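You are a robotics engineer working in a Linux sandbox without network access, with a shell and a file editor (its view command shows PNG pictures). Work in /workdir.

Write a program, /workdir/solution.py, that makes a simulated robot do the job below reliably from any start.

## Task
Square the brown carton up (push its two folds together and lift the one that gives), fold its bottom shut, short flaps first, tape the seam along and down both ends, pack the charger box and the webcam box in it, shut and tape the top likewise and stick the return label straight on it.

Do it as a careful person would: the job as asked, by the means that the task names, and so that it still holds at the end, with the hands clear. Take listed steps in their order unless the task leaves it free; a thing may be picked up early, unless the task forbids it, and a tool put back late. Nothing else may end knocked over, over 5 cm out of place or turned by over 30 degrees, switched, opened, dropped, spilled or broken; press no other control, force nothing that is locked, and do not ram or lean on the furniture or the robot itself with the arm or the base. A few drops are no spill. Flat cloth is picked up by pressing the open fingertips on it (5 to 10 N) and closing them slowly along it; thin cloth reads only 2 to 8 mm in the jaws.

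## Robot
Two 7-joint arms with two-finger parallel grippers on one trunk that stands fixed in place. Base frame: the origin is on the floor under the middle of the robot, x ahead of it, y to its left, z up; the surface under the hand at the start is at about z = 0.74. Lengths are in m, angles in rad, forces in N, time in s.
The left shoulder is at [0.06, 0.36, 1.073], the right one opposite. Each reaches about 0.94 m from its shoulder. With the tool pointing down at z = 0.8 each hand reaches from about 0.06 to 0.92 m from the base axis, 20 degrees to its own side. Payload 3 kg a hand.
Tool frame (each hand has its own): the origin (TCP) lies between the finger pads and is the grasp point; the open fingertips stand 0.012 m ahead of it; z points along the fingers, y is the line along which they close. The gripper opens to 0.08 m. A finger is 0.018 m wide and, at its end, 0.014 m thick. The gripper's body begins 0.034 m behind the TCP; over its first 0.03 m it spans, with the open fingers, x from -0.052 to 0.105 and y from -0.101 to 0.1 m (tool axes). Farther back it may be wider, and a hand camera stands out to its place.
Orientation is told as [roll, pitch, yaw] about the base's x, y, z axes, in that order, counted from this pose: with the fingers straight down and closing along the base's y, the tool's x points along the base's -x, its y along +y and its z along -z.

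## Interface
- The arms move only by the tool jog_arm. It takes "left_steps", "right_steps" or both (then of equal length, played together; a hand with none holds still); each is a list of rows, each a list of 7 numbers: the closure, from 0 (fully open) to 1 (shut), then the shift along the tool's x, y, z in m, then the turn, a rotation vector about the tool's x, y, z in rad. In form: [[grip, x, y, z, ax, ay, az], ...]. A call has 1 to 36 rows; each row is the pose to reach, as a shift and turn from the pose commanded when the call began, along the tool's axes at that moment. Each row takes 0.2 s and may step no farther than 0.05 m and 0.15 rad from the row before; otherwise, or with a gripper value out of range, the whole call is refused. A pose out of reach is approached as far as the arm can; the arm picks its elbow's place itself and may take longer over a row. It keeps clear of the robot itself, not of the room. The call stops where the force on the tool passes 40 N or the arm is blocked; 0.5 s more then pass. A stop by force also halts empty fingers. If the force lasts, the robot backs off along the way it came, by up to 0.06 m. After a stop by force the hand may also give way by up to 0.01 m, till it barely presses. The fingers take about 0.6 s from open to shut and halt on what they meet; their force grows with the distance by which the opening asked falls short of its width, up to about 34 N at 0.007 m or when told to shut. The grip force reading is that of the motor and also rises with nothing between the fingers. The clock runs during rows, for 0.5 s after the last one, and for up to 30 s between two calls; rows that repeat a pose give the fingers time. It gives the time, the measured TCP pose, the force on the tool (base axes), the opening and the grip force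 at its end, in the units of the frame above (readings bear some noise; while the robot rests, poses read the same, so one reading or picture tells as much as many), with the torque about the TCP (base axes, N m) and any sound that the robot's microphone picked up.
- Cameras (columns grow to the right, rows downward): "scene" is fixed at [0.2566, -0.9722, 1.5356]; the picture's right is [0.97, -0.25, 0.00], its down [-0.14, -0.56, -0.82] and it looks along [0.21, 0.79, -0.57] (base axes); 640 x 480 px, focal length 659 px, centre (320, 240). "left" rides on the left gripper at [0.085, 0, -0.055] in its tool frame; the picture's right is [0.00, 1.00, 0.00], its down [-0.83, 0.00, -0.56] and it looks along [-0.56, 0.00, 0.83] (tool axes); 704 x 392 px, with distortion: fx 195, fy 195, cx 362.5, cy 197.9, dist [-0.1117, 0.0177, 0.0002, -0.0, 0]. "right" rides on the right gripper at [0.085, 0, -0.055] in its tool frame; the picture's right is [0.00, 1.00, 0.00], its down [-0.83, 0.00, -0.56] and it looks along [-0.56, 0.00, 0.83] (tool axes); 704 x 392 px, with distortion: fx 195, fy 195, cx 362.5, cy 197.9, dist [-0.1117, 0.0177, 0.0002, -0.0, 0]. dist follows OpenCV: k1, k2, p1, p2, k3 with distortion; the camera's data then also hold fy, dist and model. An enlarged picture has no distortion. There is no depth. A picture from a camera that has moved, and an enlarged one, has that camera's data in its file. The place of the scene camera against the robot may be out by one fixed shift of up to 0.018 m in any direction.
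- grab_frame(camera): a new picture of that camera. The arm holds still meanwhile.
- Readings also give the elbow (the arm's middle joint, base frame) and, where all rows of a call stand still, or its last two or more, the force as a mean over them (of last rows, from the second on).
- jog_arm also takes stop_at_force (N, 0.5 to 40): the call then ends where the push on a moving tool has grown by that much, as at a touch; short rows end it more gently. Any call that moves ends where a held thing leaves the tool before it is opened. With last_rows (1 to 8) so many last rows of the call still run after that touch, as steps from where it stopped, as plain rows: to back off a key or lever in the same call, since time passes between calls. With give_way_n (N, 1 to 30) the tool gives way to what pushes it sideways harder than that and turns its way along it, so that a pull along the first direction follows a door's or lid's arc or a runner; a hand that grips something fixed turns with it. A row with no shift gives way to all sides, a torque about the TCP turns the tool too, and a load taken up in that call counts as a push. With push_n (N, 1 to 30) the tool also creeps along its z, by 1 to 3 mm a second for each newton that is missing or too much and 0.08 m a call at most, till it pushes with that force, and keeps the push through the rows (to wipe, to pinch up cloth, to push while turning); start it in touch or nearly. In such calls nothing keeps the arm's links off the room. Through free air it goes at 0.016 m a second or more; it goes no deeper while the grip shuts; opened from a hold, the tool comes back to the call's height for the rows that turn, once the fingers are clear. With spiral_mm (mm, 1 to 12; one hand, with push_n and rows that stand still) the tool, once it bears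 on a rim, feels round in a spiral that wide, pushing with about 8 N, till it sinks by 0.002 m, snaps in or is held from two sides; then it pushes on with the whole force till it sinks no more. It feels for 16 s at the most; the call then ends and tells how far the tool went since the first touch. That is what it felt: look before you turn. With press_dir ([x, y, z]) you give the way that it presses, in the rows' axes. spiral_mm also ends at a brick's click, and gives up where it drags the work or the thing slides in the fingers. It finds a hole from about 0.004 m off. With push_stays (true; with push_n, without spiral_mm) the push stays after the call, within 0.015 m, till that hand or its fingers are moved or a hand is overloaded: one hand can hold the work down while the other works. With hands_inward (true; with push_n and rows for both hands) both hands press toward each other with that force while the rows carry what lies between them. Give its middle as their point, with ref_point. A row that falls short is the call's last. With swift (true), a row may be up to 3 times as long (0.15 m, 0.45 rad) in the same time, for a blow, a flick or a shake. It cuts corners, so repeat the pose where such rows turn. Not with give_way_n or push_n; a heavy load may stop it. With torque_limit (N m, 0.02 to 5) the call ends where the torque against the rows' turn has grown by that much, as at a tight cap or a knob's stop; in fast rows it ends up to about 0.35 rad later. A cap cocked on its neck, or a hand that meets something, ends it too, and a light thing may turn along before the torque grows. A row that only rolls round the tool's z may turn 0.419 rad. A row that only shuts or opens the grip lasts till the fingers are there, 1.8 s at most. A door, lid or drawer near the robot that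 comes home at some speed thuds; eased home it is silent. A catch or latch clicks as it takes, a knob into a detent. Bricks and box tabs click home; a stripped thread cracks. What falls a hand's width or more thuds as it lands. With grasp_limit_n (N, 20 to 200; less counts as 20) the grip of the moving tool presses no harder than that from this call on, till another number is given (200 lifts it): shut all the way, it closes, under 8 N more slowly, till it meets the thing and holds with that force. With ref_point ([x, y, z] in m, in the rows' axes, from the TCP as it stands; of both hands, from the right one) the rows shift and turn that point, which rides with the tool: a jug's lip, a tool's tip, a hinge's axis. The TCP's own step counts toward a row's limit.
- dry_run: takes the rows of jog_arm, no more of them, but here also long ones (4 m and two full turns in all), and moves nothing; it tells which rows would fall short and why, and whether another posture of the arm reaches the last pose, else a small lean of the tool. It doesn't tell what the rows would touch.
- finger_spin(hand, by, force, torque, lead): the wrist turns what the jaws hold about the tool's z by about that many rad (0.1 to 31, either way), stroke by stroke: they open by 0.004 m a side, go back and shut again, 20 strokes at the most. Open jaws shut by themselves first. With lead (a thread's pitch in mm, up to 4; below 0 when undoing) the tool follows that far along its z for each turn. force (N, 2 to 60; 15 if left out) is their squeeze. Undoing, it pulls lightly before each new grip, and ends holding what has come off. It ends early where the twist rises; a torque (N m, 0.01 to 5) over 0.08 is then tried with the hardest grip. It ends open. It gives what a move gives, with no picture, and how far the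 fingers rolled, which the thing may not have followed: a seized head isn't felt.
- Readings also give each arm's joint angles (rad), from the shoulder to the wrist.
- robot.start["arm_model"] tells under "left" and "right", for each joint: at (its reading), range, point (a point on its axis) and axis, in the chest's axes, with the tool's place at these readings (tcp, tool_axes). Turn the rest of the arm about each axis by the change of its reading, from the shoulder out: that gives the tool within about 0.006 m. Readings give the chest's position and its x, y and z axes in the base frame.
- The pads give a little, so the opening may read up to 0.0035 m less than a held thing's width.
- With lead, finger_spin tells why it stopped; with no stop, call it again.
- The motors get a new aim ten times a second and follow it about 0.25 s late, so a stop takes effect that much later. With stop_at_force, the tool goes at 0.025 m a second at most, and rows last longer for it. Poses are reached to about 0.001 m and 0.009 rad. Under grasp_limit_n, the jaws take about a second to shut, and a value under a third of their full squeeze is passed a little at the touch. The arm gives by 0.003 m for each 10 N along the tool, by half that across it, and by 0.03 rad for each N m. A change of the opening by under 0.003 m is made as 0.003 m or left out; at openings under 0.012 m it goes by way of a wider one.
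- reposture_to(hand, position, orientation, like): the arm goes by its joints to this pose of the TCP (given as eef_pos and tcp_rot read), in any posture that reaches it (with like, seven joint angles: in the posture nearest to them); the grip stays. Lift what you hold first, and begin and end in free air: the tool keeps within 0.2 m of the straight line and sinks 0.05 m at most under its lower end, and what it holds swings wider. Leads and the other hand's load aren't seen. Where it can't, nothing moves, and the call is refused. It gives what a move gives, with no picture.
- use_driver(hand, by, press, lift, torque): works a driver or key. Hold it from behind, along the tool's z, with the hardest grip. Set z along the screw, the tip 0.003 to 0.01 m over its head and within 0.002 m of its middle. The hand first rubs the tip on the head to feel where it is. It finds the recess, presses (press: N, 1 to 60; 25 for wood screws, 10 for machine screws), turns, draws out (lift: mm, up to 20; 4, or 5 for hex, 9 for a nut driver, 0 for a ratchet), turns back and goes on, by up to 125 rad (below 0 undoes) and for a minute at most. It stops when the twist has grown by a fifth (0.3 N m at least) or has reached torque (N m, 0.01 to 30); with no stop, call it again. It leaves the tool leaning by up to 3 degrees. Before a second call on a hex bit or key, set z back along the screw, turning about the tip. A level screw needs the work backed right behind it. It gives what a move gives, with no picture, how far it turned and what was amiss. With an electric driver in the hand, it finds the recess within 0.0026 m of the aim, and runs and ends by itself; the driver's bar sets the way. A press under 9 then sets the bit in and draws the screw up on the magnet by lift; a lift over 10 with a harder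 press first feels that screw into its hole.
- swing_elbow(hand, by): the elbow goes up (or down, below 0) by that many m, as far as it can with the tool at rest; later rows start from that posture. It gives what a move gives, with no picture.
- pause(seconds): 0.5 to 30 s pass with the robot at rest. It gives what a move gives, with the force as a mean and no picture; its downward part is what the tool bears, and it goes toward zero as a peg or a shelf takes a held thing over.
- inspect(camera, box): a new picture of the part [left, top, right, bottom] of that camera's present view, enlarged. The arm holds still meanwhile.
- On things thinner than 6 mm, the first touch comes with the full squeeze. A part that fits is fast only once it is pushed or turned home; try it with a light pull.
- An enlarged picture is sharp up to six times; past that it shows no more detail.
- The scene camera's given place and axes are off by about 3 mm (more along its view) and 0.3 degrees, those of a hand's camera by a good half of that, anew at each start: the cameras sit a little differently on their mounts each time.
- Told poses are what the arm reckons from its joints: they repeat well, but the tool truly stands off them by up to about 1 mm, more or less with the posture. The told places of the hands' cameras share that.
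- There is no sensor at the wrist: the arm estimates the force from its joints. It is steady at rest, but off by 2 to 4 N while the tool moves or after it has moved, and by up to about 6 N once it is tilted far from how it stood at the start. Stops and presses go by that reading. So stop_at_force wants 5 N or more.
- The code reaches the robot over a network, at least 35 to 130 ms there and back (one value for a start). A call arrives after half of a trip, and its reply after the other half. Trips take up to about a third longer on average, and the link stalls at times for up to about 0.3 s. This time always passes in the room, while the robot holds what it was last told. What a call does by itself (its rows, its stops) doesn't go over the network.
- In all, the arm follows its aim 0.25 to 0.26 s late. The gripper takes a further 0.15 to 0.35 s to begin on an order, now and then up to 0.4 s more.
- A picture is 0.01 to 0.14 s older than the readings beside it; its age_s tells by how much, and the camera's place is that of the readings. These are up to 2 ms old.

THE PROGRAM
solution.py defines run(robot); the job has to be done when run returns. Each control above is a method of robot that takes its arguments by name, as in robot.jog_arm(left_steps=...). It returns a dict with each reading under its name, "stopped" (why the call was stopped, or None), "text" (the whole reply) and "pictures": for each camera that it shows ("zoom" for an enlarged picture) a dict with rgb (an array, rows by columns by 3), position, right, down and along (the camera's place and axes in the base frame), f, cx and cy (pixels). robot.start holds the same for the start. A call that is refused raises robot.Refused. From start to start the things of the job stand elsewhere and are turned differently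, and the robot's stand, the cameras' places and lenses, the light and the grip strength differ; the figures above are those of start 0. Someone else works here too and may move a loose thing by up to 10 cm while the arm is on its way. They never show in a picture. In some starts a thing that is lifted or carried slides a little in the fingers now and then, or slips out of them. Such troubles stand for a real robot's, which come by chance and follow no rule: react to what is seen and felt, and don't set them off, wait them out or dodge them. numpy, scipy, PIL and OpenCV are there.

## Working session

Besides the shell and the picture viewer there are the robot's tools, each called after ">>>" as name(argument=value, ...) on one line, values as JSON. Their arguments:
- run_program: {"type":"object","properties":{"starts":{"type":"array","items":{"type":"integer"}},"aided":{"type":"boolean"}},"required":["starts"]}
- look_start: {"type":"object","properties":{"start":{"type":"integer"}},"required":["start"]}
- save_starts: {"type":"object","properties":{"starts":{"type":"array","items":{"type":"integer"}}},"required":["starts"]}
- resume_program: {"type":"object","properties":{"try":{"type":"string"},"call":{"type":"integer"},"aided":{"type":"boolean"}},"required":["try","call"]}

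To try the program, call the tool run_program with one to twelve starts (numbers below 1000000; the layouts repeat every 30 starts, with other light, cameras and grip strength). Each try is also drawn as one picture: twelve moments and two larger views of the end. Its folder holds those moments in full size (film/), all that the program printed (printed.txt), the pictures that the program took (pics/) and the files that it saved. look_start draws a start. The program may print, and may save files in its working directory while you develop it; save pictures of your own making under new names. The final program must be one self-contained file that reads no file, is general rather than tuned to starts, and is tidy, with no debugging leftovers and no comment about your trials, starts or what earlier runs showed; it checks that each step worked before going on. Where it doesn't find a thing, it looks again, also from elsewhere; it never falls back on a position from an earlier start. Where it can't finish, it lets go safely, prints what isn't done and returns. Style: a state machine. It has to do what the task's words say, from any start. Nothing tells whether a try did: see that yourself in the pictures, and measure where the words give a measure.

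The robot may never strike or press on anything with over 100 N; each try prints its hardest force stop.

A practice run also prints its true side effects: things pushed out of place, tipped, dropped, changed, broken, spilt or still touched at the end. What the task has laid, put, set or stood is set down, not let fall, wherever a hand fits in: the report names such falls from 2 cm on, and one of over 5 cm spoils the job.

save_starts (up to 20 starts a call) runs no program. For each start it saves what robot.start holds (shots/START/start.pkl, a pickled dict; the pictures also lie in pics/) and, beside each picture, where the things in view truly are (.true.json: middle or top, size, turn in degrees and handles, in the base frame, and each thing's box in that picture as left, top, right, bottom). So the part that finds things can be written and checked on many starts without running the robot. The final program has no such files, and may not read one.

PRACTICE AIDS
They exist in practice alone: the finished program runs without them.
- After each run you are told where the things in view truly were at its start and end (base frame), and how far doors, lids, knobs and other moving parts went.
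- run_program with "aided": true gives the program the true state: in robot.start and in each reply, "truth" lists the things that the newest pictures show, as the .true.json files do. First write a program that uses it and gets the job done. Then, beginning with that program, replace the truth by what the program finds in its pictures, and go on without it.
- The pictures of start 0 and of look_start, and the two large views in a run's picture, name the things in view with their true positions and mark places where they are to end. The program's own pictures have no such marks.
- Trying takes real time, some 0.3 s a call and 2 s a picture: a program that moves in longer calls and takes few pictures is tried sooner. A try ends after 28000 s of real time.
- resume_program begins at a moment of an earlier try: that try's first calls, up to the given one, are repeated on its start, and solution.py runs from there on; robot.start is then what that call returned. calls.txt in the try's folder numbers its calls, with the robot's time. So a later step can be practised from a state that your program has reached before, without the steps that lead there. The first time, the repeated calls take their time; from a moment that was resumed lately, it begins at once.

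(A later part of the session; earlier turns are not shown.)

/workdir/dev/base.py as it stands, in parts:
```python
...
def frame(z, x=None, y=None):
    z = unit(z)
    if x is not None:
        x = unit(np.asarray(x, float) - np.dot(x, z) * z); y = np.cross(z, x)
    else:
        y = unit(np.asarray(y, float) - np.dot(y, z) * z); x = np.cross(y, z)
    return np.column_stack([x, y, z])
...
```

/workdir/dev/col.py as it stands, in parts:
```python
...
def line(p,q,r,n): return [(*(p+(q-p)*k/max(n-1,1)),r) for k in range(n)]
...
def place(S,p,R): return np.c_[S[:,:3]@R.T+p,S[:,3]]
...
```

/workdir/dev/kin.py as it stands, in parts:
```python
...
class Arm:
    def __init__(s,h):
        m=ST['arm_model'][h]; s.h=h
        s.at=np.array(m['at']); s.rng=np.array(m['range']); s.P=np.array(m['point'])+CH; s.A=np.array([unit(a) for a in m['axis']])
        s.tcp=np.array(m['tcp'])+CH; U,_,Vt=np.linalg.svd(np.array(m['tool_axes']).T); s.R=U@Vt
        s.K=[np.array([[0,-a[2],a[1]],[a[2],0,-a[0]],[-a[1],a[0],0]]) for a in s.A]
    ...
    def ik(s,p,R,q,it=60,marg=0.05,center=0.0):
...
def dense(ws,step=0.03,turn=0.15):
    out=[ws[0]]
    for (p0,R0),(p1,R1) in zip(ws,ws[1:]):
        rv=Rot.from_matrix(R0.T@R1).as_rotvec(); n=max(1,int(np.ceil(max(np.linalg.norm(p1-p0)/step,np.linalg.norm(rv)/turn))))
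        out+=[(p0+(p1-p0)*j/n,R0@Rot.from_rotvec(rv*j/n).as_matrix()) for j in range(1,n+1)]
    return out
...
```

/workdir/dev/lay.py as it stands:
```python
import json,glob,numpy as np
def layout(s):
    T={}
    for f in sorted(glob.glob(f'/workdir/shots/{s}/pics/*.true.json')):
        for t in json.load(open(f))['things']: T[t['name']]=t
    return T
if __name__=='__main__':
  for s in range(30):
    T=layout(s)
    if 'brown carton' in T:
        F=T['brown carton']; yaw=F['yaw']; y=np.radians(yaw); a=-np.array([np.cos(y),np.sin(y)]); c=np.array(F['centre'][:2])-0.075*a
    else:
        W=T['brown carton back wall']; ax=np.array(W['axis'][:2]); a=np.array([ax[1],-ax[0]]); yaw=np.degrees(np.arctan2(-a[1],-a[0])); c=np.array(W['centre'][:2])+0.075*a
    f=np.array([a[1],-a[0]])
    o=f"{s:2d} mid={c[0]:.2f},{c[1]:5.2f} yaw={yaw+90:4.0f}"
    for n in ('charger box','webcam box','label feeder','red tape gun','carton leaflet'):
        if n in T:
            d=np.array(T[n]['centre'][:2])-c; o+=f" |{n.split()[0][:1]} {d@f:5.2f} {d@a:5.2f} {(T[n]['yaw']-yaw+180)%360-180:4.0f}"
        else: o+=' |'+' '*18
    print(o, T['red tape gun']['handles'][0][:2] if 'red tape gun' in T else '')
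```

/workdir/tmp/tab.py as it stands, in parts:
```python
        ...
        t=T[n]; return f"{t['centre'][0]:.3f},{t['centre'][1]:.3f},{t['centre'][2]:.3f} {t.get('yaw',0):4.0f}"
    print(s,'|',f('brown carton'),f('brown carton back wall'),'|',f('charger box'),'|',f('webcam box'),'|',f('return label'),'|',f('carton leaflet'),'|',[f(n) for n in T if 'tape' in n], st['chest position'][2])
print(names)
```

>>> run_program(starts=[16], aided=true)

```text
start 16: the program ran to its end; ended at 86 s after 51 calls; force stops 0; side effects: none; picture: runs/037_start16/film.png
truly, at the start (base frame, m): brown carton middle [0.47, -0.055, 0.742], turned -90.0 degrees; charger box middle [0.385, 0.165, 0.758], turned -86.0 degrees; brown carton inside top [0.425, -0.055, 0.818], turned -90.0 degrees; webcam box middle [0.491, 0.202, 0.76], turned 108.0 degrees; return label middle [0.65, 0.185, 0.815], turned -90.0 degrees; carton leaflet middle [0.759, -0.13, 0.882], turned -90.0 degrees; brown carton back top flap middle [0.559, -0.205, 0.751], turned to 0.0 degrees (shut 90.0, open 0.0); brown carton front top flap middle [0.559, -0.055, 0.742], turned to 0.0 degrees (shut 90.0, open 0.0); brown carton back wall middle [0.47, -0.205, 0.751], turned to 178.0 degrees (shut 90.0, open 0.0); brown carton left top flap middle [0.555, -0.02, 0.748], turned to 0.0 degrees (shut 90.0, open 0.0); label feeder middle [0.676, 0.185, 0.777], turned -90.0 degrees; brown carton right top flap middle [0.555, -0.24, 0.744], turned to -0.0 degrees (shut 90.0, open 0.0); brown carton left wall middle [0.47, -0.02, 0.748], turned to 2.0 degrees (shut 90.0, open 0.0); brown carton right wall middle [0.47, -0.24, 0.744], turned to 2.0 degrees (shut 90.0, open 0.0);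 brown carton back bottom flap middle [0.381, -0.205, 0.751], turned to 0.0 degrees (shut 90.0, open 0.0); brown carton front bottom flap middle [0.381, -0.055, 0.742], turned to 0.0 degrees (shut 90.0, open 0.0)
truly, at the end (base frame, m): brown carton middle [0.47, -0.055, 0.742], turned -90.0 degrees; charger box middle [0.385, 0.165, 0.758], turned -86.0 degrees; brown carton inside top [0.425, -0.055, 0.818], turned -90.0 degrees; webcam box middle [0.491, 0.202, 0.76], turned 108.0 degrees; return label middle [0.65, 0.185, 0.815], turned -90.0 degrees; red tape gun middle [0.504, -0.426, 0.769], turned 2.0 degrees; label feeder middle [0.676, 0.185, 0.777], turned -90.0 degrees; brown carton right wall middle [0.47, -0.24, 0.744], turned to 2.0 degrees (shut 90.0, open 0.0); brown carton right bottom flap middle [0.385, -0.24, 0.744], turned to -0.0 degrees (shut 90.0, open 0.0); brown carton right top flap middle [0.555, -0.24, 0.744], turned to -0.0 degrees (shut 90.0, open 0.0); brown carton back wall middle [0.47, -0.205, 0.751], turned to 178.0 degrees (shut 90.0, open 0.0); brown carton back bottom flap middle [0.381, -0.205, 0.751], turned to 0.0 degrees (shut 90.0, open 0.0); brown carton back top flap middle [0.559, -0.205, 0.751], turned to 0.0 degrees (shut 90.0, open 0.0); brown carton left wall middle [0.47, -0.02, 0.748], turned to 2.0 degrees (shut 90.0, open 0.0); brown carton left bottom flap middle [0.385, -0.02, 0.748], turned to 0.0 degrees (shut 90.0, open 0.0)
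truly, parts that move: brown carton back top flap turns from 90 (shut) to 0 (open) degrees: 0 at the start, 0 to 0 on the way, 0 at the end; brown carton front top flap turns from 90 (shut) to 0 (open) degrees: 0 at the start, 0 to 0 on the way, 0 at the end; brown carton back wall turns from 90 (shut) to 0 (open) degrees: 178 at the start, 178 to 178 on the way, 178 at the end; brown carton left top flap turns from 90 (shut) to 0 (open) degrees: 0 at the start, 0 to 0 on the way, 0 at the end; brown carton right top flap turns from 90 (shut) to 0 (open) degrees: -0 at the start, -0 to -0 on the way, -0 at the end; brown carton left wall turns from 90 (shut) to 0 (open) degrees: 2 at the start, 2 to 2 on the way, 2 at the end; brown carton right wall turns from 90 (shut) to 0 (open) degrees: 2 at the start, 2 to 2 on the way, 2 at the end; brown carton back bottom flap turns from 90 (shut) to 0 (open) degrees: 0 at the start, 0 to 0 on the way, 0 at the end
58], 'size': [0.125, 0.054, 0.036], 'yaw': -86.0, 'tilt': 0, 'foot_top_z': [0.74, 0.776]}, {'name': 'brown carton inside', 'top': [0.425, -0.055, 0.818], 'size': [0.208, 0.138], 'yaw': -90.0}, {'name': 'webcam box', 'centre': [0.491, 0.202, 0.76], 'size': [0.095, 0.05, 0.04], 'yaw': 108.0, 'tilt': 0, 'foot_top_z': [0.74, 0.78]}, {'name': 'return label', 'centre': [0.65, 0.185, 0.815], 'size': [0.076, 0.114, 0.0], 'yaw': -90.0, 'tilt': 0, 'foot_top_z': [0.814, 0.816]}, {'name': 'red tape gun', 'centre': [0.504, -0.426, 0.769], 'size': [0.307, 0.125, 0.058], 'yaw': 2.0, 'tilt': 0, 'foot_top_z': [0.74, 0.798], 'handles': [[0.411, -0.446, 0.769]]}, {'name': 'label feeder', 'centre': [0.676, 0.185, 0.777], 'size': [0.12, 0.118, 0.075], 'yaw': -90.0, 'tilt': 0, 'foot_top_z': [0.74, 0.815]}, {'name': 'brown carton right wall',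 'centre': [0.47, -0.24, 0.744], 'moves': 'turns', 'axis': [-1.0, 0.0, 0.0], 'pivot': [0.47, -0.165, 0.743], 'now': 2.0, 'shut_open': [90.0, 0.0]}, {'name': 'brown carton right bottom flap', 'centre': [0.385, -0.24, 0.744], 'handles': [[0.355, -0.216, 0.744]], 'moves': 'turns', 'axis': [0.0, 1.0, -0.03], 'pivot': [0.423, -0.24, 0.744], 'now': -0.0, 'shut_open': [90.0, 0.0]}, {'name': 'brown carton right top flap', 'centre': [0.555, -0.24, 0.744], 'handles': [[0.585, -0.24, 0.744]], 'moves': 'turns', 'axis': [0.0, -1.0, 0.03], 'pivot': [0.517, -0.24, 0.744], 'now': -0.0, 'shut_open': [90.0, 0.0]}, {'name': 'brown carton back wall', 'centre': [0.47, -0.205, 0.751], 'moves': 'turns', 'axis': [-1.0, 0.0, 0.0], 'pivot': [0.47, -0.315, 0.749], 'now': 178.0, 'shut_open': [90.0, 0.0]}, {'name': 'brown carton back bottom flap', 'centre': [0.381, -0.205, 0.751], 'handles': [[0.351, -0.24, 0.751]], 'moves': 'turns', 'axis': [0.0, -1.0, 0.0], 'pivot': [0.419, -0.205, 0.751], 'now': 0.0, 'shut_open': [90.0, 0.0]}, {'name': 'brown carton back top flap', 'centre': [0.559, -0.205, 0.751], 'handles': [[0.589, -0.205, 0.751]], 'moves': 'turns', 'axis': [0.0, 1.0, 0.0], 'pivot': [0.521, -0.205, 0.751], 'now': 0.0, 'shut_open': [90.0, 0.0]}, {'name': 'brown carton left wall', 'centre': [0.47, -0.02, 0.748], 'moves': 'turns', 'axis': [-1.0, 0.0, 0.0], 'pivot': [0.47, -0.095, 0.749], 'now': 2.0, 'shut_open': [90.0, 0.0]}, {'name': 'brown carton left bottom flap', 'centre': [0.385, -0.02, 0.748], 'handles': [[0.355, -0.044, 0.749]], 'moves': 'turns', 'axis': [0.0, -1.0, 0.03], 'pivot': [0.423, -0.02, 0.748], 'now': 0.0, 'shut_open': [90.0, 0.0]}], 'pictures': {}}
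```

```bash
cd /workdir/dev; cat > k11.py <<'EOF'
from kin import *
import json
log=json.load(open('/workdir/runs/037_start16/log.json'))
for h in ('left','right'):
    A=Arm(h); print(h)
    for a,b in zip(log,log[1:]):
        q=np.array(a[h]['q']); q1=np.array(b[h]['q'])
        if np.abs(q-q1).max()<0.004 and b['tag']!='still': continue
        for p,R in dense([(np.array(a[h]['p']),np.array(a[h]['R'])),(np.array(b[h]['p']),np.array(b[h]['R']))],0.01,0.04): q,ok=A.ik(p,R,q)
        print(f"{b['tag']:6s} dt={b['t']-a['t']:.1f}",q1,'err',q1-q,np.round(np.linalg.norm(np.array(b[h]['pm'])-b[h]['p']),3))
EOF
python k11.py
```

```text
left
a      dt=2.2 [ 0.17 -0.46  0.09  2.46  0.05  1.14  0.23] err [-0.  0. -0.  0.  0. -0. -0.] 0.001
still  dt=3.8 [ 0.17 -0.46  0.09  2.46  0.05  1.14  0.23] err [-0. -0. -0.  0.  0. -0. -0.] 0.0
still  dt=4.0 [ 0.17 -0.46  0.09  2.46  0.05  1.14  0.23] err [-0. -0. -0.  0.  0. -0. -0.] 0.0
swing  dt=2.0 [-0.79 -0.79  0.89  2.42  0.6   1.33 -0.24] err [-0.96 -0.32  0.79 -0.04  0.56  0.19 -0.48] 0.0
still  dt=3.8 [-0.79 -0.78  0.89  2.42  0.6   1.33 -0.24] err [ 0. -0. -0.  0.  0. -0. -0.] 0.0
still  dt=3.8 [-0.79 -0.78  0.89  2.42  0.6   1.33 -0.24] err [ 0. -0. -0.  0.  0. -0. -0.] 0.0
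x+     dt=1.2 [-1.11 -0.48  1.19  2.15  0.47  1.23 -0.14] err [-0.01 -0.    0.01 -0.    0.    0.   -0.  ] 0.001
x-     dt=1.9 [-0.79 -0.78  0.89  2.42  0.6   1.32 -0.24] err [ 0.  0. -0.  0.  0. -0. -0.] 0.001
x+     dt=2.0 [-1.1  -0.48  1.18  2.15  0.47  1.22 -0.14] err [ 0.   -0.01 -0.    0.    0.01 -0.   -0.  ] 0.001
x-     dt=2.0 [-0.79 -0.78  0.89  2.42  0.6   1.32 -0.24] err [ 0.    0.01  0.    0.   -0.   -0.01 -0.  ] 0.001
y      dt=1.4 [-0.78 -0.76  1.13  2.23  0.69  1.35  0.04] err [-0. -0.  0. -0. -0. -0.  0.] 0.001
y      dt=1.4 [-0.97 -0.73  1.47  1.9   0.74  1.4   0.3 ] err [-0.  0.  0. -0. -0. -0.  0.] 0.001
y      dt=1.3 [-0.77 -0.75  1.13  2.24  0.69  1.35  0.04] err [ 0.   -0.   -0.    0.01  0.01 -0.   -0.01] 0.001
y      dt=1.4 [-0.79 -0.78  0.89  2.42  0.6   1.32 -0.24] err [-0.   -0.    0.    0.    0.   -0.   -0.01] 0.001
yaw    dt=1.8 [-0.62 -0.66  0.77  2.44  0.47  1.25 -0.91] err [ 0.01  0.01 -0.    0.   -0.   -0.    0.  ] 0.001
yaw    dt=2.6 [-0.46 -0.58  0.65  2.44  0.36  1.2  -1.6 ] err [-0.01  0.    0.01 -0.    0.   -0.   -0.  ] 0.001
yaw    dt=1.8 [-0.29 -0.53  0.51  2.45  0.27  1.17 -2.32] err [ 0.01 -0.   -0.    0.   -0.   -0.   -0.01] 0.0
yaw    dt=1.8 [-0.45 -0.58  0.64  2.45  0.36  1.2  -1.6 ] err [ 0.  0. -0. -0. -0. -0.  0.] 0.0
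yaw    dt=1.8 [-0.62 -0.66  0.77  2.44  0.47  1.25 -0.91] err [-0. -0.  0. -0.  0.  0. -0.] 0.0
yaw    dt=1.8 [-0.78 -0.77  0.88  2.43  0.59  1.32 -0.23] err [ 0. -0.  0.  0.  0. -0. -0.] 0.0
yaw    dt=1.7 [-0.93 -0.92  0.96  2.41  0.72  1.41  0.45] err [ 0.   -0.   -0.    0.   -0.   -0.01  0.  ] 0.0
yaw    dt=1.9 [-1.05 -1.06  1.01  2.39  0.83  1.53  1.14] err [ 0.  0.  0.  0. -0. -0.  0.] 0.0
yaw    dt=1.8 [-0.93 -0.91  0.96  2.41  0.72  1.42  0.45] err [-0.01 -0.    0.   -0.    0.    0.01 -0.  ] 0.0
yaw    dt=1.8 [-0.79 -0.77  0.89  2.42  0.59  1.32 -0.24] err [-0.    0.    0.   -0.    0.    0.   -0.01] 0.001
roll   dt=1.3 [-0.71 -0.66  0.72  2.47  0.79  1.35 -0.36] err [ 0.02  0.01 -0.01  0.   -0.01 -0.01  0.01] 0.001
roll   dt=1.2 [-0.68 -0.56  0.58  2.51  0.99  1.43 -0.51] err [-0.  0.  0. -0. -0.  0.  0.] 0.001
roll   dt=1.2 [-0.65 -0.43  0.45  2.54  1.16  1.55 -0.66] err [ 0.01  0.   -0.01 -0.   -0.01 -0.    0.  ] 0.0
roll   dt=1.2 [-0.68 -0.56  0.58  2.51  0.99  1.43 -0.52] err [-0.02 -0.    0.01 -0.    0.01  0.01 -0.  ] 0.001
roll   dt=1.2 [-0.72 -0.67  0.72  2.47  0.79  1.35 -0.36] err [-0.01 -0.    0.   -0.    0.    0.   -0.  ] 0.001
roll   dt=1.2 [-0.78 -0.76  0.88  2.42  0.58  1.32 -0.22] err [-0.  0.  0. -0. -0.  0.  0.] 0.001
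roll   dt=1.4 [-0.85 -0.87  1.04  2.38  0.39  1.32 -0.1 ] err [-0.  0.  0. -0. -0.  0.  0.] 0.001
roll   dt=1.2 [-0.92 -1.    1.2   2.34  0.21  1.34 -0.03] err [ 0. -0. -0.  0.  0. -0. -0.] 0.001
roll   dt=1.1 [-0.85 -0.87  1.04  2.38  0.39  1.32 -0.11] err [-0.  0.  0. -0. -0.  0. -0.] 0.001
roll   dt=1.2 [-0.76 -0.75  0.87  2.42  0.57  1.31 -0.21] err [ 0.01  0.02 -0.01 -0.   -0.01 -0.    0.01] 0.001
pitch  dt=1.2 [-0.61 -0.95  0.83  2.65  0.78  0.98 -0.3 ] err [-0.   -0.   -0.    0.    0.    0.   -0.01] 0.001
pitch  dt=1.2 [-0.47 -1.04  0.91  2.84  1.07  0.57 -0.39] err [-0. -0.  0.  0.  0.  0. -0.] 0.0
pitch  dt=1.5 [-0.39 -0.9   1.06  2.82  1.93  0.07 -1.08] err [ 0.01  0.01 -0.   -0.    0.   -0.01 -0.  ] 0.001
pitch  dt=1.4 [-0.42 -1.    0.87  2.85  1.    0.52 -0.35] err [ 0.    0.    0.    0.   -0.01 -0.01  0.01] 0.001
pitch  dt=1.1 [-0.56 -0.91  0.8   2.66  0.72  0.94 -0.25] err [ 0.01  0.   -0.   -0.   -0.01 -0.    0.01] 0.001
pitch  dt=1.2 [-0.7  -0.72  0.83  2.43  0.53  1.28 -0.18] err [-0. -0.  0. -0. -0.  0.  0.] 0.0
pitch  dt=1.2 [-0.85 -0.45  0.96  2.2   0.36  1.58 -0.07] err [-0. -0.  0.  0.  0. -0. -0.] 0.0
pitch  dt=1.6 [-0.95 -0.01  1.15  1.98  0.14  1.85  0.18] err [ 0.02  0.   -0.02 -0.   -0.    0.   -0.  ] 0.0
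pitch  dt=1.3 [-0.89 -0.46  0.99  2.19  0.37  1.6  -0.09] err [-0.03 -0.01  0.02 -0.01  0.01  0.01 -0.02] 0.001
pitch  dt=1.3 [-0.74 -0.73  0.85  2.42  0.55  1.3  -0.2 ] err [-0.    0.    0.   -0.   -0.    0.01  0.  ] 0.0
loop   dt=1.5 [-0.74 -0.74  0.85  2.43  0.56  1.29 -0.2 ] err [ 0.  0. -0.  0.  0. -0. -0.] 0.0
right
a      dt=2.2 [ 0.08 -0.5  -0.28  2.48 -0.14  1.15 -0.11] err [-0.02 -0.    0.01  0.    0.01 -0.   -0.01] 0.001
still  dt=3.8 [ 0.08 -0.5  -0.28  2.47 -0.14  1.15 -0.1 ] err [ 0. -0.  0. -0.  0.  0. -0.] 0.0
still  dt=4.0 [ 0.08 -0.5  -0.28  2.47 -0.14  1.15 -0.1 ] err [ 0. -0.  0. -0.  0.  0. -0.] 0.0
still  dt=3.8 [ 0.08 -0.5  -0.28  2.47 -0.14  1.15 -0.1 ] err [ 0. -0.  0. -0.  0.  0. -0.] 0.0
still  dt=3.8 [ 0.08 -0.5  -0.28  2.47 -0.14  1.15 -0.1 ] err [ 0. -0.  0. -0.  0.  0. -0.] 0.0
x+     dt=1.2 [ 0.13 -0.17 -0.3   2.18 -0.06  1.13 -0.14] err [-0.  0. -0. -0.  0.  0. -0.] 0.0
x-     dt=1.9 [ 0.08 -0.49 -0.28  2.47 -0.14  1.15 -0.1 ] err [-0.  0.  0. -0.  0.  0. -0.] 0.001
x+     dt=2.0 [ 0.13 -0.18 -0.3   2.19 -0.06  1.13 -0.14] err [-0. -0.  0.  0. -0.  0. -0.] 0.001
x-     dt=2.0 [ 0.08 -0.5  -0.28  2.47 -0.14  1.15 -0.1 ] err [-0. -0.  0. -0.  0.  0. -0.] 0.0
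yaw    dt=1.8 [ 0.26 -0.52 -0.43  2.47 -0.23  1.17 -0.82] err [ 0.02 -0.   -0.02 -0.   -0.01  0.    0.01] 0.0
yaw    dt=2.6 [ 0.4  -0.56 -0.55  2.46 -0.31  1.19 -1.53] err [-0.01  0.01  0.01 -0.    0.    0.   -0.  ] 0.0
yaw    dt=1.8 [ 0.58 -0.64 -0.7   2.46 -0.42  1.23 -2.23] err [ 0.01 -0.01 -0.01 -0.   -0.01  0.    0.01] 0.0
yaw    dt=1.8 [ 0.41 -0.56 -0.56  2.46 -0.31  1.19 -1.53] err [-0.01  0.01  0.01 -0.    0.    0.   -0.  ] 0.001
yaw    dt=1.8 [ 0.24 -0.52 -0.42  2.47 -0.22  1.17 -0.82] err [-0.01  0.    0.01 -0.    0.    0.   -0.  ] 0.0
yaw    dt=1.8 [ 0.09 -0.5  -0.28  2.47 -0.14  1.15 -0.1 ] err [-0.01  0.    0.    0.    0.01 -0.    0.  ] 0.0
yaw    dt=1.7 [-0.06 -0.48 -0.15  2.48 -0.08  1.14  0.63] err [-0. -0.  0.  0.  0. -0.  0.] 0.0
yaw    dt=1.9 [-0.21 -0.47 -0.02  2.48 -0.01  1.14  1.36] err [-0.01  0.    0.01  0.    0.   -0.    0.01] 0.001
yaw    dt=1.8 [-0.07 -0.48 -0.14  2.48 -0.07  1.14  0.62] err [-0.  0.  0.  0.  0. -0. -0.] 0.001
yaw    dt=1.8 [ 0.1  -0.5  -0.29  2.47 -0.15  1.15 -0.1 ] err [ 0.02 -0.   -0.02 -0.   -0.01  0.    0.01] 0.0
roll   dt=1.3 [ 0.13 -0.48 -0.38  2.44 -0.    1.19 -0.21] err [ 0.  0.  0. -0.  0.  0. -0.] 0.001
roll   dt=1.2 [ 0.16 -0.46 -0.48  2.42  0.14  1.23 -0.32] err [ 0.  0.  0. -0.  0.  0. -0.] 0.001
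roll   dt=1.2 [ 0.19 -0.43 -0.57  2.39  0.28  1.29 -0.42] err [-0. -0.  0.  0.  0. -0. -0.] 0.001
roll   dt=1.2 [ 0.16 -0.46 -0.48  2.42  0.14  1.23 -0.32] err [-0.  0. -0. -0.  0. -0. -0.] 0.001
roll   dt=1.2 [ 0.12 -0.48 -0.38  2.45 -0.    1.18 -0.21] err [-0.  0.  0. -0. -0. -0.  0.] 0.001
roll   dt=1.2 [ 0.09 -0.5  -0.28  2.48 -0.15  1.15 -0.1 ] err [-0. -0.  0.  0. -0. -0.  0.] 0.001
roll   dt=1.4 [ 0.06 -0.5  -0.19  2.5  -0.29  1.13  0.01] err [ 0.   -0.   -0.    0.    0.   -0.   -0.01] 0.001
roll   dt=1.2 [ 0.02 -0.5  -0.1   2.52 -0.44  1.14  0.13] err [-0. -0.  0.  0. -0.  0.  0.] 0.0
roll   dt=1.1 [ 0.05 -0.5  -0.18  2.49 -0.29  1.13  0.01] err [-0.  0.  0. -0. -0. -0.  0.] 0.001
roll   dt=1.2 [ 0.08 -0.5  -0.28  2.47 -0.14  1.15 -0.1 ] err [-0. -0.  0. -0.  0. -0.  0.] 0.0
pitch  dt=1.2 [ 0.07 -0.69 -0.32  2.72 -0.18  0.76 -0.1 ] err [ 0.02  0.   -0.02 -0.   -0.01  0.01  0.01] 0.001
pitch  dt=1.2 [ 0.04 -0.8  -0.37  2.94 -0.21  0.3  -0.13] err [ 0.   -0.    0.   -0.    0.    0.01 -0.  ] 0.0
pitch  dt=1.5 [-0.09 -0.62 -0.52  3.03 -0.92 -0.35  0.35] err [ 0.15 -0.06 -0.1   0.04  0.18  0.08 -0.19] 0.0
pitch  dt=1.4 [ 0.3  -0.9  -0.7   2.89 -0.81  0.41  0.28] err [-0.13  0.09  0.12  0.02  0.2  -0.1  -0.14] 0.0
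pitch  dt=1.1 [ 0.46 -0.83 -0.68  2.69 -0.59  0.86  0.21] err [ 0.01 -0.   -0.01  0.   -0.01 -0.    0.01] 0.0
pitch  dt=1.2 [ 0.57 -0.63 -0.69  2.46 -0.41  1.23  0.13] err [-0.01  0.01  0.01  0.    0.01 -0.   -0.01] 0.0
pitch  dt=1.2 [ 0.66 -0.36 -0.76  2.22 -0.26  1.55  0.02] err [-0.01  0.01  0.01 -0.    0.    0.   -0.01] 0.001
pitch  dt=1.6 [ 0.68 -0.03 -0.84  2.   -0.12  1.85 -0.14] err [-0.01 -0.    0.01  0.   -0.   -0.    0.  ] 0.001
pitch  dt=1.3 [ 0.69 -0.37 -0.79  2.21 -0.27  1.55  0.03] err [ 0.04 -0.01 -0.03 -0.01 -0.01  0.01  0.01] 0.001
pitch  dt=1.3 [ 0.58 -0.64 -0.7   2.46 -0.42  1.23  0.13] err [-0.01  0.01  0.01  0.    0.   -0.   -0.  ] 0.0
loop   dt=1.5 [ 0.32 -0.98 -0.69  2.92 -0.62  1.15  0.17] err [ 0.01 -0.01 -0.01  0.   -0.01  0.    0.01] 0.0
loop   dt=1.6 [ 0.64 -1.06 -0.44  3.03 -0.43  1.16  0.59] err [-0.38  0.24  0.37  0.05  0.36 -0.25 -0.31] 0.001
loop   dt=1.4 [ 0.96 -0.66 -0.25  2.86 -0.2   0.94  0.88] err [-0.52  0.2   0.53  0.03  0.45 -0.16 -0.35] 0.0
loop   dt=1.4 [ 0.95 -0.24 -0.46  2.51 -0.14  0.86  0.6 ] err [-0.  0.  0. -0.  0.  0. -0.] 0.001
loop   dt=1.7 [ 0.84 -0.24 -0.67  2.2  -0.16  1.14  0.25] err [ 0.01 -0.   -0.01 -0.   -0.    0.    0.  ] 0.001
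loop   dt=1.6 [ 0.6  -0.65 -0.72  2.46 -0.43  1.23  0.14] err [ 0.01 -0.01 -0.01  0.   -0.01  0.    0.01] 0.001
```

```bash
mkdir -p /workdir/src; cd /workdir/src
cat > a_geo.py <<'EOF'
"""Erect, pack, tape and label a carton with two arms.

The job is a state machine (class Job). Each state looks at the things it needs, plans postures that
keep the arms clear of the room and of each other, acts, and checks the outcome before it hands on.

Places on the table are frames with x pointing away from the robot, y to the left and z up from the
table top. The carton's length runs along the y of its frame.
"""
import math
from collections import namedtuple

import cv2
import numpy as np
from scipy.optimize import minimize
from scipy.spatial.transform import Rotation

X, Y, Z = np.eye(3)
DOWN = np.diag([-1.0, 1.0, -1.0])
HANDS = {'left': 1, 'right': -1}
TABLE_Z = 0.74
FINGERTIP = 0.012

# Carton, between the creases
BOARD = 0.0035
LENGTH, WIDTH, FLAP = 0.22, 0.15, 0.076
LONG_WALL, SHORT_WALL = 0.101, 0.094
END, SIDE = LENGTH / 2 + BOARD, WIDTH / 2 + BOARD


# ---------------------------------------------------------------- geometry

def vec(*values):
    return np.array(values, float)


def unit(v):
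    return v / np.linalg.norm(v)


def sind(degrees):
    return math.sin(math.radians(degrees))


def cosd(degrees):
    return math.cos(math.radians(degrees))


def rot(axis, degrees):
    return Rotation.from_rotvec(axis * math.radians(degrees)).as_matrix()


def axes(z, x):
    """Axes with the given z, and with x as near as can be to the given one."""
    z = unit(z)
    x = unit(x - (x @ z) * z)
    return np.column_stack([x, np.cross(z, x), z])


def wrap(degrees, period=360):
    return (degrees + period / 2) % period - period / 2


class Pose(namedtuple('Pose', 'p R')):
    def __matmul__(self, other):
        if isinstance(other, Pose):
            return Pose(self.p + self.R @ other.p, self.R @ other.R)
        return other @ self.R.T + self.p

    def inverse(self):
        return Pose(-self.p @ self.R, self.R.T)

    def shifted(self, by):
        return Pose(self.p + by, self.R)

    def gap_to(self, other):
        """Distance and angle (rad) to another pose."""
        return np.linalg.norm(other.p - self.p), Rotation.from_matrix(self.R.T @ other.R).magnitude()

    def toward(self, other, share):
        turn = Rotation.from_matrix(self.R.T @ other.R).as_rotvec()
        return Pose(self.p + share * (other.p - self.p), self.R @ Rotation.from_rotvec(share * turn).as_matrix())

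    @property
    def yaw(self):
        return math.degrees(math.atan2(self.R[1, 0], self.R[0, 0]))


def spot(x, y, yaw):
    """A place on the table."""
    return Pose(vec(x, y, TABLE_Z), rot(Z, yaw))


def with_tips_at(point, R):
    return Pose(point - FINGERTIP * R[:, 2], R)


def placed(frame, step):
    """A step ({hand: pose}) told in a frame, as one in the base frame."""
    return {hand: frame @ pose for hand, pose in step.items()}


def subdivide(steps, stride, turn):
    """The steps after the first, with more put between so that none is longer than stride or turn."""
    fine = []
    for old, new in zip(steps, steps[1:]):
        gaps = [old[hand].gap_to(new[hand]) for hand in new]
        count = max(1, *(math.ceil(max(far / stride, angle / turn) - 1e-6) for far, angle in gaps))
        fine += [{hand: old[hand].toward(new[hand], k / count) for hand in new} for k in range(1, count + 1)]
    return fine


class Block(namedtuple('Block', 'pose half')):
    """A box that the arms keep clear of."""

    @classmethod
    def on(cls, place, low, high):
        low, high = vec(*low), vec(*high)
        return cls(Pose(place @ ((low + high) / 2), place.R), (high - low) / 2)

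    def clearance(self, centres, radii):
        out = np.abs((centres - self.pose.p) @ self.pose.R) - self.half
        return (np.linalg.norm(np.maximum(out, 0), axis=-1) + np.minimum(out.max(-1), 0) - radii).min(-1)

EOF
cat > b_arm.py <<'EOF'

# ---------------------------------------------------------------- arms

# Balls (x, y, z, radius) that cover the hand and the last links, in the tool frame
HAND_BALLS = np.array(
    [(0, y, z, 0.03) for y in (-0.075, -0.038, 0, 0.038, 0.075) for z in (-0.064, -0.082)]
    + [(0, y, -0.004, 0.016) for y in (-0.02, 0.02)]
    + [(-0.036, 0, -0.07, 0.02), (-0.055, 0, -0.125, 0.028), (0.085, 0, -0.055, 0.022), (0.05, 0, -0.085, 0.014),
       (0, -0.075, -0.128, 0.03)]
    + [(0, 0, z, 0.05) for z in (-0.13, -0.17, -0.21)] + [(0, 0, -0.26, 0.058)])


class Arm:
    """Kinematics of one arm. Joint angles come in arrays of any number of postures."""

    def __init__(self, hand, start):
        model, chest = start['arm_model'][hand], vec(*start['chest position'])
        left, _, right = np.linalg.svd(np.transpose(model['tool_axes']))
        self.hand = hand
        self.at = vec(*model['at'])
        self.low, self.high = np.transpose(model['range'])
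        self.points = chest + model['point']
        self.axes = np.array([unit(vec(*axis)) for axis in model['axis']])
        self.tool = Pose(chest + model['tcp'], left @ right)
        self.skew = np.array([np.cross(axis, -np.eye(3)) for axis in self.axes])
        self.plate_side = np.sign(self.axes[5] @ Y)

    def forward(self, q):
        """Tool position and axes, and a point and the axis of each joint."""
        shape = q.shape[:-1]
        R, shift = np.broadcast_to(np.eye(3), shape + (3, 3)), np.zeros(shape + (3,))
        points, directions = np.empty(shape + (7, 3)), np.empty(shape + (7, 3))
        for i, skew in enumerate(self.skew):
            points[..., i, :], directions[..., i, :] = R @ self.points[i] + shift, R @ self.axes[i]
            angle = (q[..., i] - self.at[i])[..., None, None]
            R = R @ (np.eye(3) + np.sin(angle) * skew + (1 - np.cos(angle)) * (skew @ skew))
            shift = points[..., i, :] - R @ self.points[i]
        return R @ self.tool.p + shift, R @ self.tool.R, points, directions

    def pose(self, q):
        return Pose(*self.forward(q)[:2])

    def solve(self, q, pose, rounds):
        """Moves postures to a pose by the least joint motion, as the arm itself does. Also gives what is left."""
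        for _ in range(rounds):
            p, R, points, directions = self.forward(q)
            turn = pose.R @ R.swapaxes(1, 2)
            turn = np.stack([turn[:, i, j] - turn[:, j, i] for i, j in ((2, 1), (0, 2), (1, 0))], 1) / 2
            error = np.hstack([pose.p - p, 0.3 * turn])
            jacobian = np.concatenate([np.cross(directions, p[:, None] - points), 0.3 * directions], 2)
            weights = np.linalg.solve(jacobian.swapaxes(1, 2) @ jacobian + 1e-5 * np.eye(6), error[..., None])
            change = (jacobian @ weights)[..., 0]
            change /= np.maximum(1, np.abs(change).max(1, keepdims=True) / 0.5)
            q = np.clip(q + change, self.low, self.high)
        return q, np.linalg.norm(error, axis=1) + np.linalg.norm(R - pose.R, axis=(1, 2)) / 50

    def postures(self, pose, count=80):
        """A spread of postures that reach a pose, the elbow above the table and on the arm's own side."""
        seeds = np.random.default_rng(0).uniform([-1.5, -1, -1.3, 1, -2, 0.3, self.low[6]],
                                                 [1.5, 1, 1.3, 2.7, 2, 2.5, self.high[6]], (count, 7))
        q, miss = self.solve(seeds, pose, 25)
        elbow = self.forward(q)[2][:, 3]
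        q = q[(miss < 1e-3) & (self.slack(q) > 0.03) & (elbow[:, 2] > 0.95) & (elbow[:, 1] * HANDS[self.hand] > 0)]
        distinct = []
        for posture in q:
            if all(np.abs(posture - other).max() > 0.15 for other in distinct):
                distinct.append(posture)
        return np.array(distinct).reshape(-1, 7)

    def follow(self, q, poses):
        """Joint paths (posture, pose, joint) through the poses, for those of the postures that get through."""
        paths = q[:, None][:, :0]
        for pose in poses:
            if len(q):
                new, miss = self.solve(q, pose, 3)
                through = (miss < 2e-3) & (np.abs(new - q).max(1) < 0.6)
                q = new[through]
                paths = np.concatenate([paths[through], q[:, None]], 1)
        return paths

    def slack(self, q):
        """Distance (rad) from the nearest joint limit."""
        return np.minimum(q - self.low, self.high - q).min(-1)

    def balls(self, q, tool_balls=HAND_BALLS):
        """Centres and radii of balls that cover the arm; those of the hand come last."""
        p, R, points, directions = self.forward(q)
        shoulder, elbow, wrist = (points[..., i, :] for i in (0, 3, 4))
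        upper, hinge, fore, plate = (directions[..., i, :] for i in (2, 3, 4, 5))
        upper = upper * np.sign((upper * (elbow - shoulder)).sum(-1, keepdims=True))
        fore = fore * np.sign((fore * (wrist - elbow)).sum(-1, keepdims=True))
        plate = plate * self.plate_side
        links = ([(shoulder - d * Z, 0.075) for d in (0.1, 0.2)]
                 + [(shoulder + d * directions[..., 1, :], 0.068) for d in (-0.06, 0.06)]
                 + [(shoulder + d * upper, 0.063) for d in (0.1, 0.17, 0.25)]
                 + [(elbow + d * hinge, 0.064) for d in (-0.055, 0.055)]
                 + [(wrist - d * fore, 0.06) for d in (0.36, 0.29, 0.22)]
                 + [(wrist - 0.15 * fore + 0.04 * plate, 0.05), (wrist - 0.08 * fore + 0.075 * plate, 0.045),
                    (wrist + 0.075 * plate, 0.058), (wrist - 0.005 * plate, 0.06)])
        hand = p[..., None, :] + tool_balls[:, :3] @ R.swapaxes(-1, -2)
        centres = np.concatenate([np.stack([centre for centre, _ in links], -2), hand], -2)
        return centres, np.concatenate([[radius for _, radius in links], tool_balls[:, 3]])


def ball_gap(one, other):
    """Least distance between two sets of balls, for each moment."""
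    (a, radii_a), (b, radii_b) = one, other
    squares = (a * a).sum(-1)[..., :, None] + (b * b).sum(-1)[..., None, :] - 2 * a @ b.swapaxes(-1, -2)
    return (np.sqrt(np.maximum(squares, 0)) - radii_a[:, None] - radii_b).min((-1, -2))

EOF
cd /workdir; cat > dev/v1.py <<'EOF'
import pickle,time,json,glob
exec(open('/workdir/src/a_geo.py').read()+open('/workdir/src/b_arm.py').read())
st=pickle.load(open('/workdir/shots/16/start.pkl','rb'))
print([k for k in st]); 
A={h:Arm(h,st) for h in HANDS}
for h in A: print(A[h].pose(np.array(st[h+'_joint angles'])), st[h+'_eef_pos'], A[h].points.round(3))
t=time.time(); P=A['left'].postures(Pose(vec(0.45,0,0.9),DOWN)); print(len(P),time.time()-t)
pic=st['pictures']['scene']
def over(f,ql,qr):
    im=cv2.imread(f)
    for h,q in (('left',ql),('right',qr)):
        c,r=A[h].balls(vec(*q)); d=c-pic['position']; z=d@pic['along']
        for u,v,rr,zz in zip(320+pic['f']*(d@pic['right'])/z,240+pic['f']*(d@pic['down'])/z,pic['f']*r/z,z):
            if zz>0.15: cv2.circle(im,(int(u),int(v)),int(rr),(0,0,255) if h=='left' else (0,160,0),1)
    return im
a=over('runs/032_start16/037_l0.png',[-0.76,-0.37,2.08,2.67,0.95,-0.1,-0.08],[-0.14,0.49,0.35,1.89,0.19,1.2,-2.51])
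b=over('runs/033_start16/012_hold.png',[-1.27,-0.96,2.02,1.87,1.03,1.03,1.34],[0.23,0.76,0.26,1.09,0.94,2.05,1.21])
c=over('runs/032_start16/020_s0.png',[-0.311,0.517,0.908,2.079,-0.456,0.777,0.077],[-0.618,-0.719,1.051,2.971,1.019,0.812,-0.23])
d=over('runs/032_start16/051_hold.png',[-1.271,-0.96,1.995,1.901,1.045,1.033,1.3],[-0.485,-0.468,0.319,2.58,0.162,1.018,-1.328])
cv2.imwrite('tmp/m.png',np.vstack([np.hstack([a,b]),np.hstack([c,d])]))
L=spot(0.759,-0.13,0); 
board=Block(Pose(L@vec(-0.002,0,0.1415),L.R@rot(Y,27.6)),vec(0.004,0.21,0.16))
print('leaflet clearance at touch',board.clearance(*A['right'].balls(vec(0.28,0.96,0.22,1.12,0.83,1.94,1.09))))
q=vec(2.639,-0.934,-2.239,0.944,0.435,2.391,1.281); c,r=A['right'].balls(q); print('x max at wall hit',(c[:,0]+r).max(),board.clearance(c,r))
EOF
python dev/v1.py
```

```text
['stopped', 'text', 'clock', 'left_eef_pos', 'left_tcp_rot', 'left_wrist_force', 'left_wrist_torque', 'left_width', 'left_grip_force', 'left_joint angles', 'left_elbow', 'right_eef_pos', 'right_tcp_rot', 'right_wrist_force', 'right_wrist_torque', 'right_width', 'right_grip_force', 'right_joint angles', 'right_elbow', 'chest position', 'chest axes', 'pictures', 'arm_model']
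Pose(p=array([0.4719179 , 0.22367538, 1.02771802]), R=array([[-9.99999224e-01, -1.03584045e-03, -6.92305085e-04],
       [-1.03527127e-03,  9.99999126e-01, -8.22003993e-04],
       [ 6.93155945e-04, -8.21286631e-04, -9.99999423e-01]])) [0.472, 0.2232, 1.0281] [[ 0.06   0.36   1.073]
 [ 0.06   0.36   1.073]
 [-0.029  0.377  1.376]
 [ 0.046  0.352  1.4  ]
 [ 0.388  0.248  1.235]
 [ 0.388  0.248  1.235]
 [ 0.472  0.223  1.128]]
Pose(p=array([ 0.54725472, -0.12457713,  1.05151986]), R=array([[-9.99997633e-01,  2.12094240e-03,  4.84800188e-04],
       [ 2.12106290e-03,  9.99997720e-01,  2.48174824e-04],
       [-4.84272718e-04,  2.49202528e-04, -9.99999852e-01]])) [0.5465, -0.1239, 1.0514] [[ 0.06  -0.36   1.073]
 [ 0.06  -0.36   1.073]
 [ 0.06  -0.36   1.389]
 [ 0.134 -0.324  1.389]
 [ 0.467 -0.162  1.259]
 [ 0.467 -0.162  1.259]
 [ 0.547 -0.124  1.152]]
16 0.014061212539672852
leaflet clearance at touch -0.00513406795384614
x max at wall hit 0.8798794752266609 0.14418023582034623
```

View /workdir/tmp/m.png

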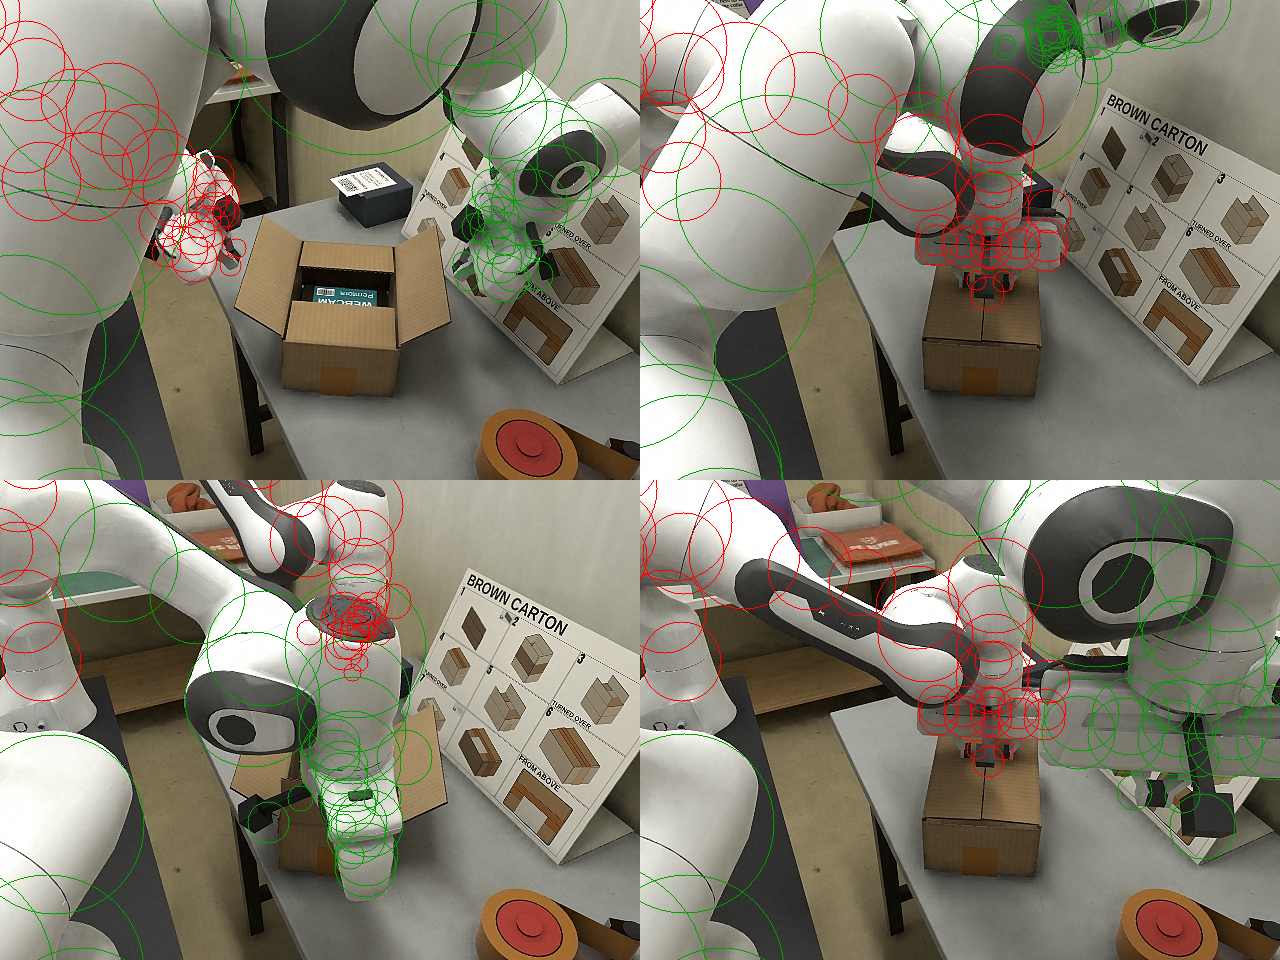

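```bash
cd /workdir; sed -i 's/self.plate_side = np.sign(self.axes\[5\] @ Y)/self.plate_side = -HANDS[hand] * np.sign(self.axes[5] @ Y)/' src/b_arm.py; python dev/v1.py >/dev/null; python - <<'EOF'
import cv2
m=cv2.imread('/workdir/tmp/m.png'); cv2.imwrite('/workdir/tmp/m.png',m[480:760,100:1100])
EOF
python - <<'EOF'
import sys; sys.path.insert(0,'/workdir/dev')
import pickle,numpy as np,cv2,json,glob
# top-down rectification of the scene pictures to get the table's extent
from lay import layout
tiles=[]
for s in (0,7,20,23,4,11):
    st=pickle.load(open(f'/workdir/shots/{s}/start.pkl','rb')); pic=st['pictures']['scene']
    xs=1.1-np.arange(440)*0.0025; ys=0.6-np.arange(560)*0.0025
    P=np.stack([*np.meshgrid(xs,ys,indexing='ij'),np.full((440,560),0.74)],-1)-pic['position']; z=P@pic['along']
    u=pic['cx']+pic['f']*(P@pic['right'])/z; v=pic['cy']+pic['f']*(P@pic['down'])/z
    im=cv2.remap(pic['rgb'][:,:,::-1].copy(),u.astype('f'),v.astype('f'),cv2.INTER_LINEAR)
    for x in np.arange(0,1.1,0.1): cv2.line(im,(0,int((1.1-x)/0.0025)),(12,int((1.1-x)/0.0025)),(0,255,255)); cv2.putText(im,f'{x:.1f}',(14,int((1.1-x)/0.0025)+4),0,0.35,(0,255,255))
    for y in np.arange(-0.7,0.6,0.1): cv2.putText(im,f'{y:.1f}',(int((0.6-y)/0.0025)-10,425),0,0.35,(0,255,255)); cv2.line(im,(int((0.6-y)/0.0025),428),(int((0.6-y)/0.0025),440),(0,255,255))
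    cv2.putText(im,str(s),(60,20),0,0.7,(0,255,255),2); tiles.append(im)
cv2.imwrite('/workdir/tmp/a.png',np.vstack([np.hstack(tiles[:3]),np.hstack(tiles[3:])]))
EOF
```

```text
(no output)
```

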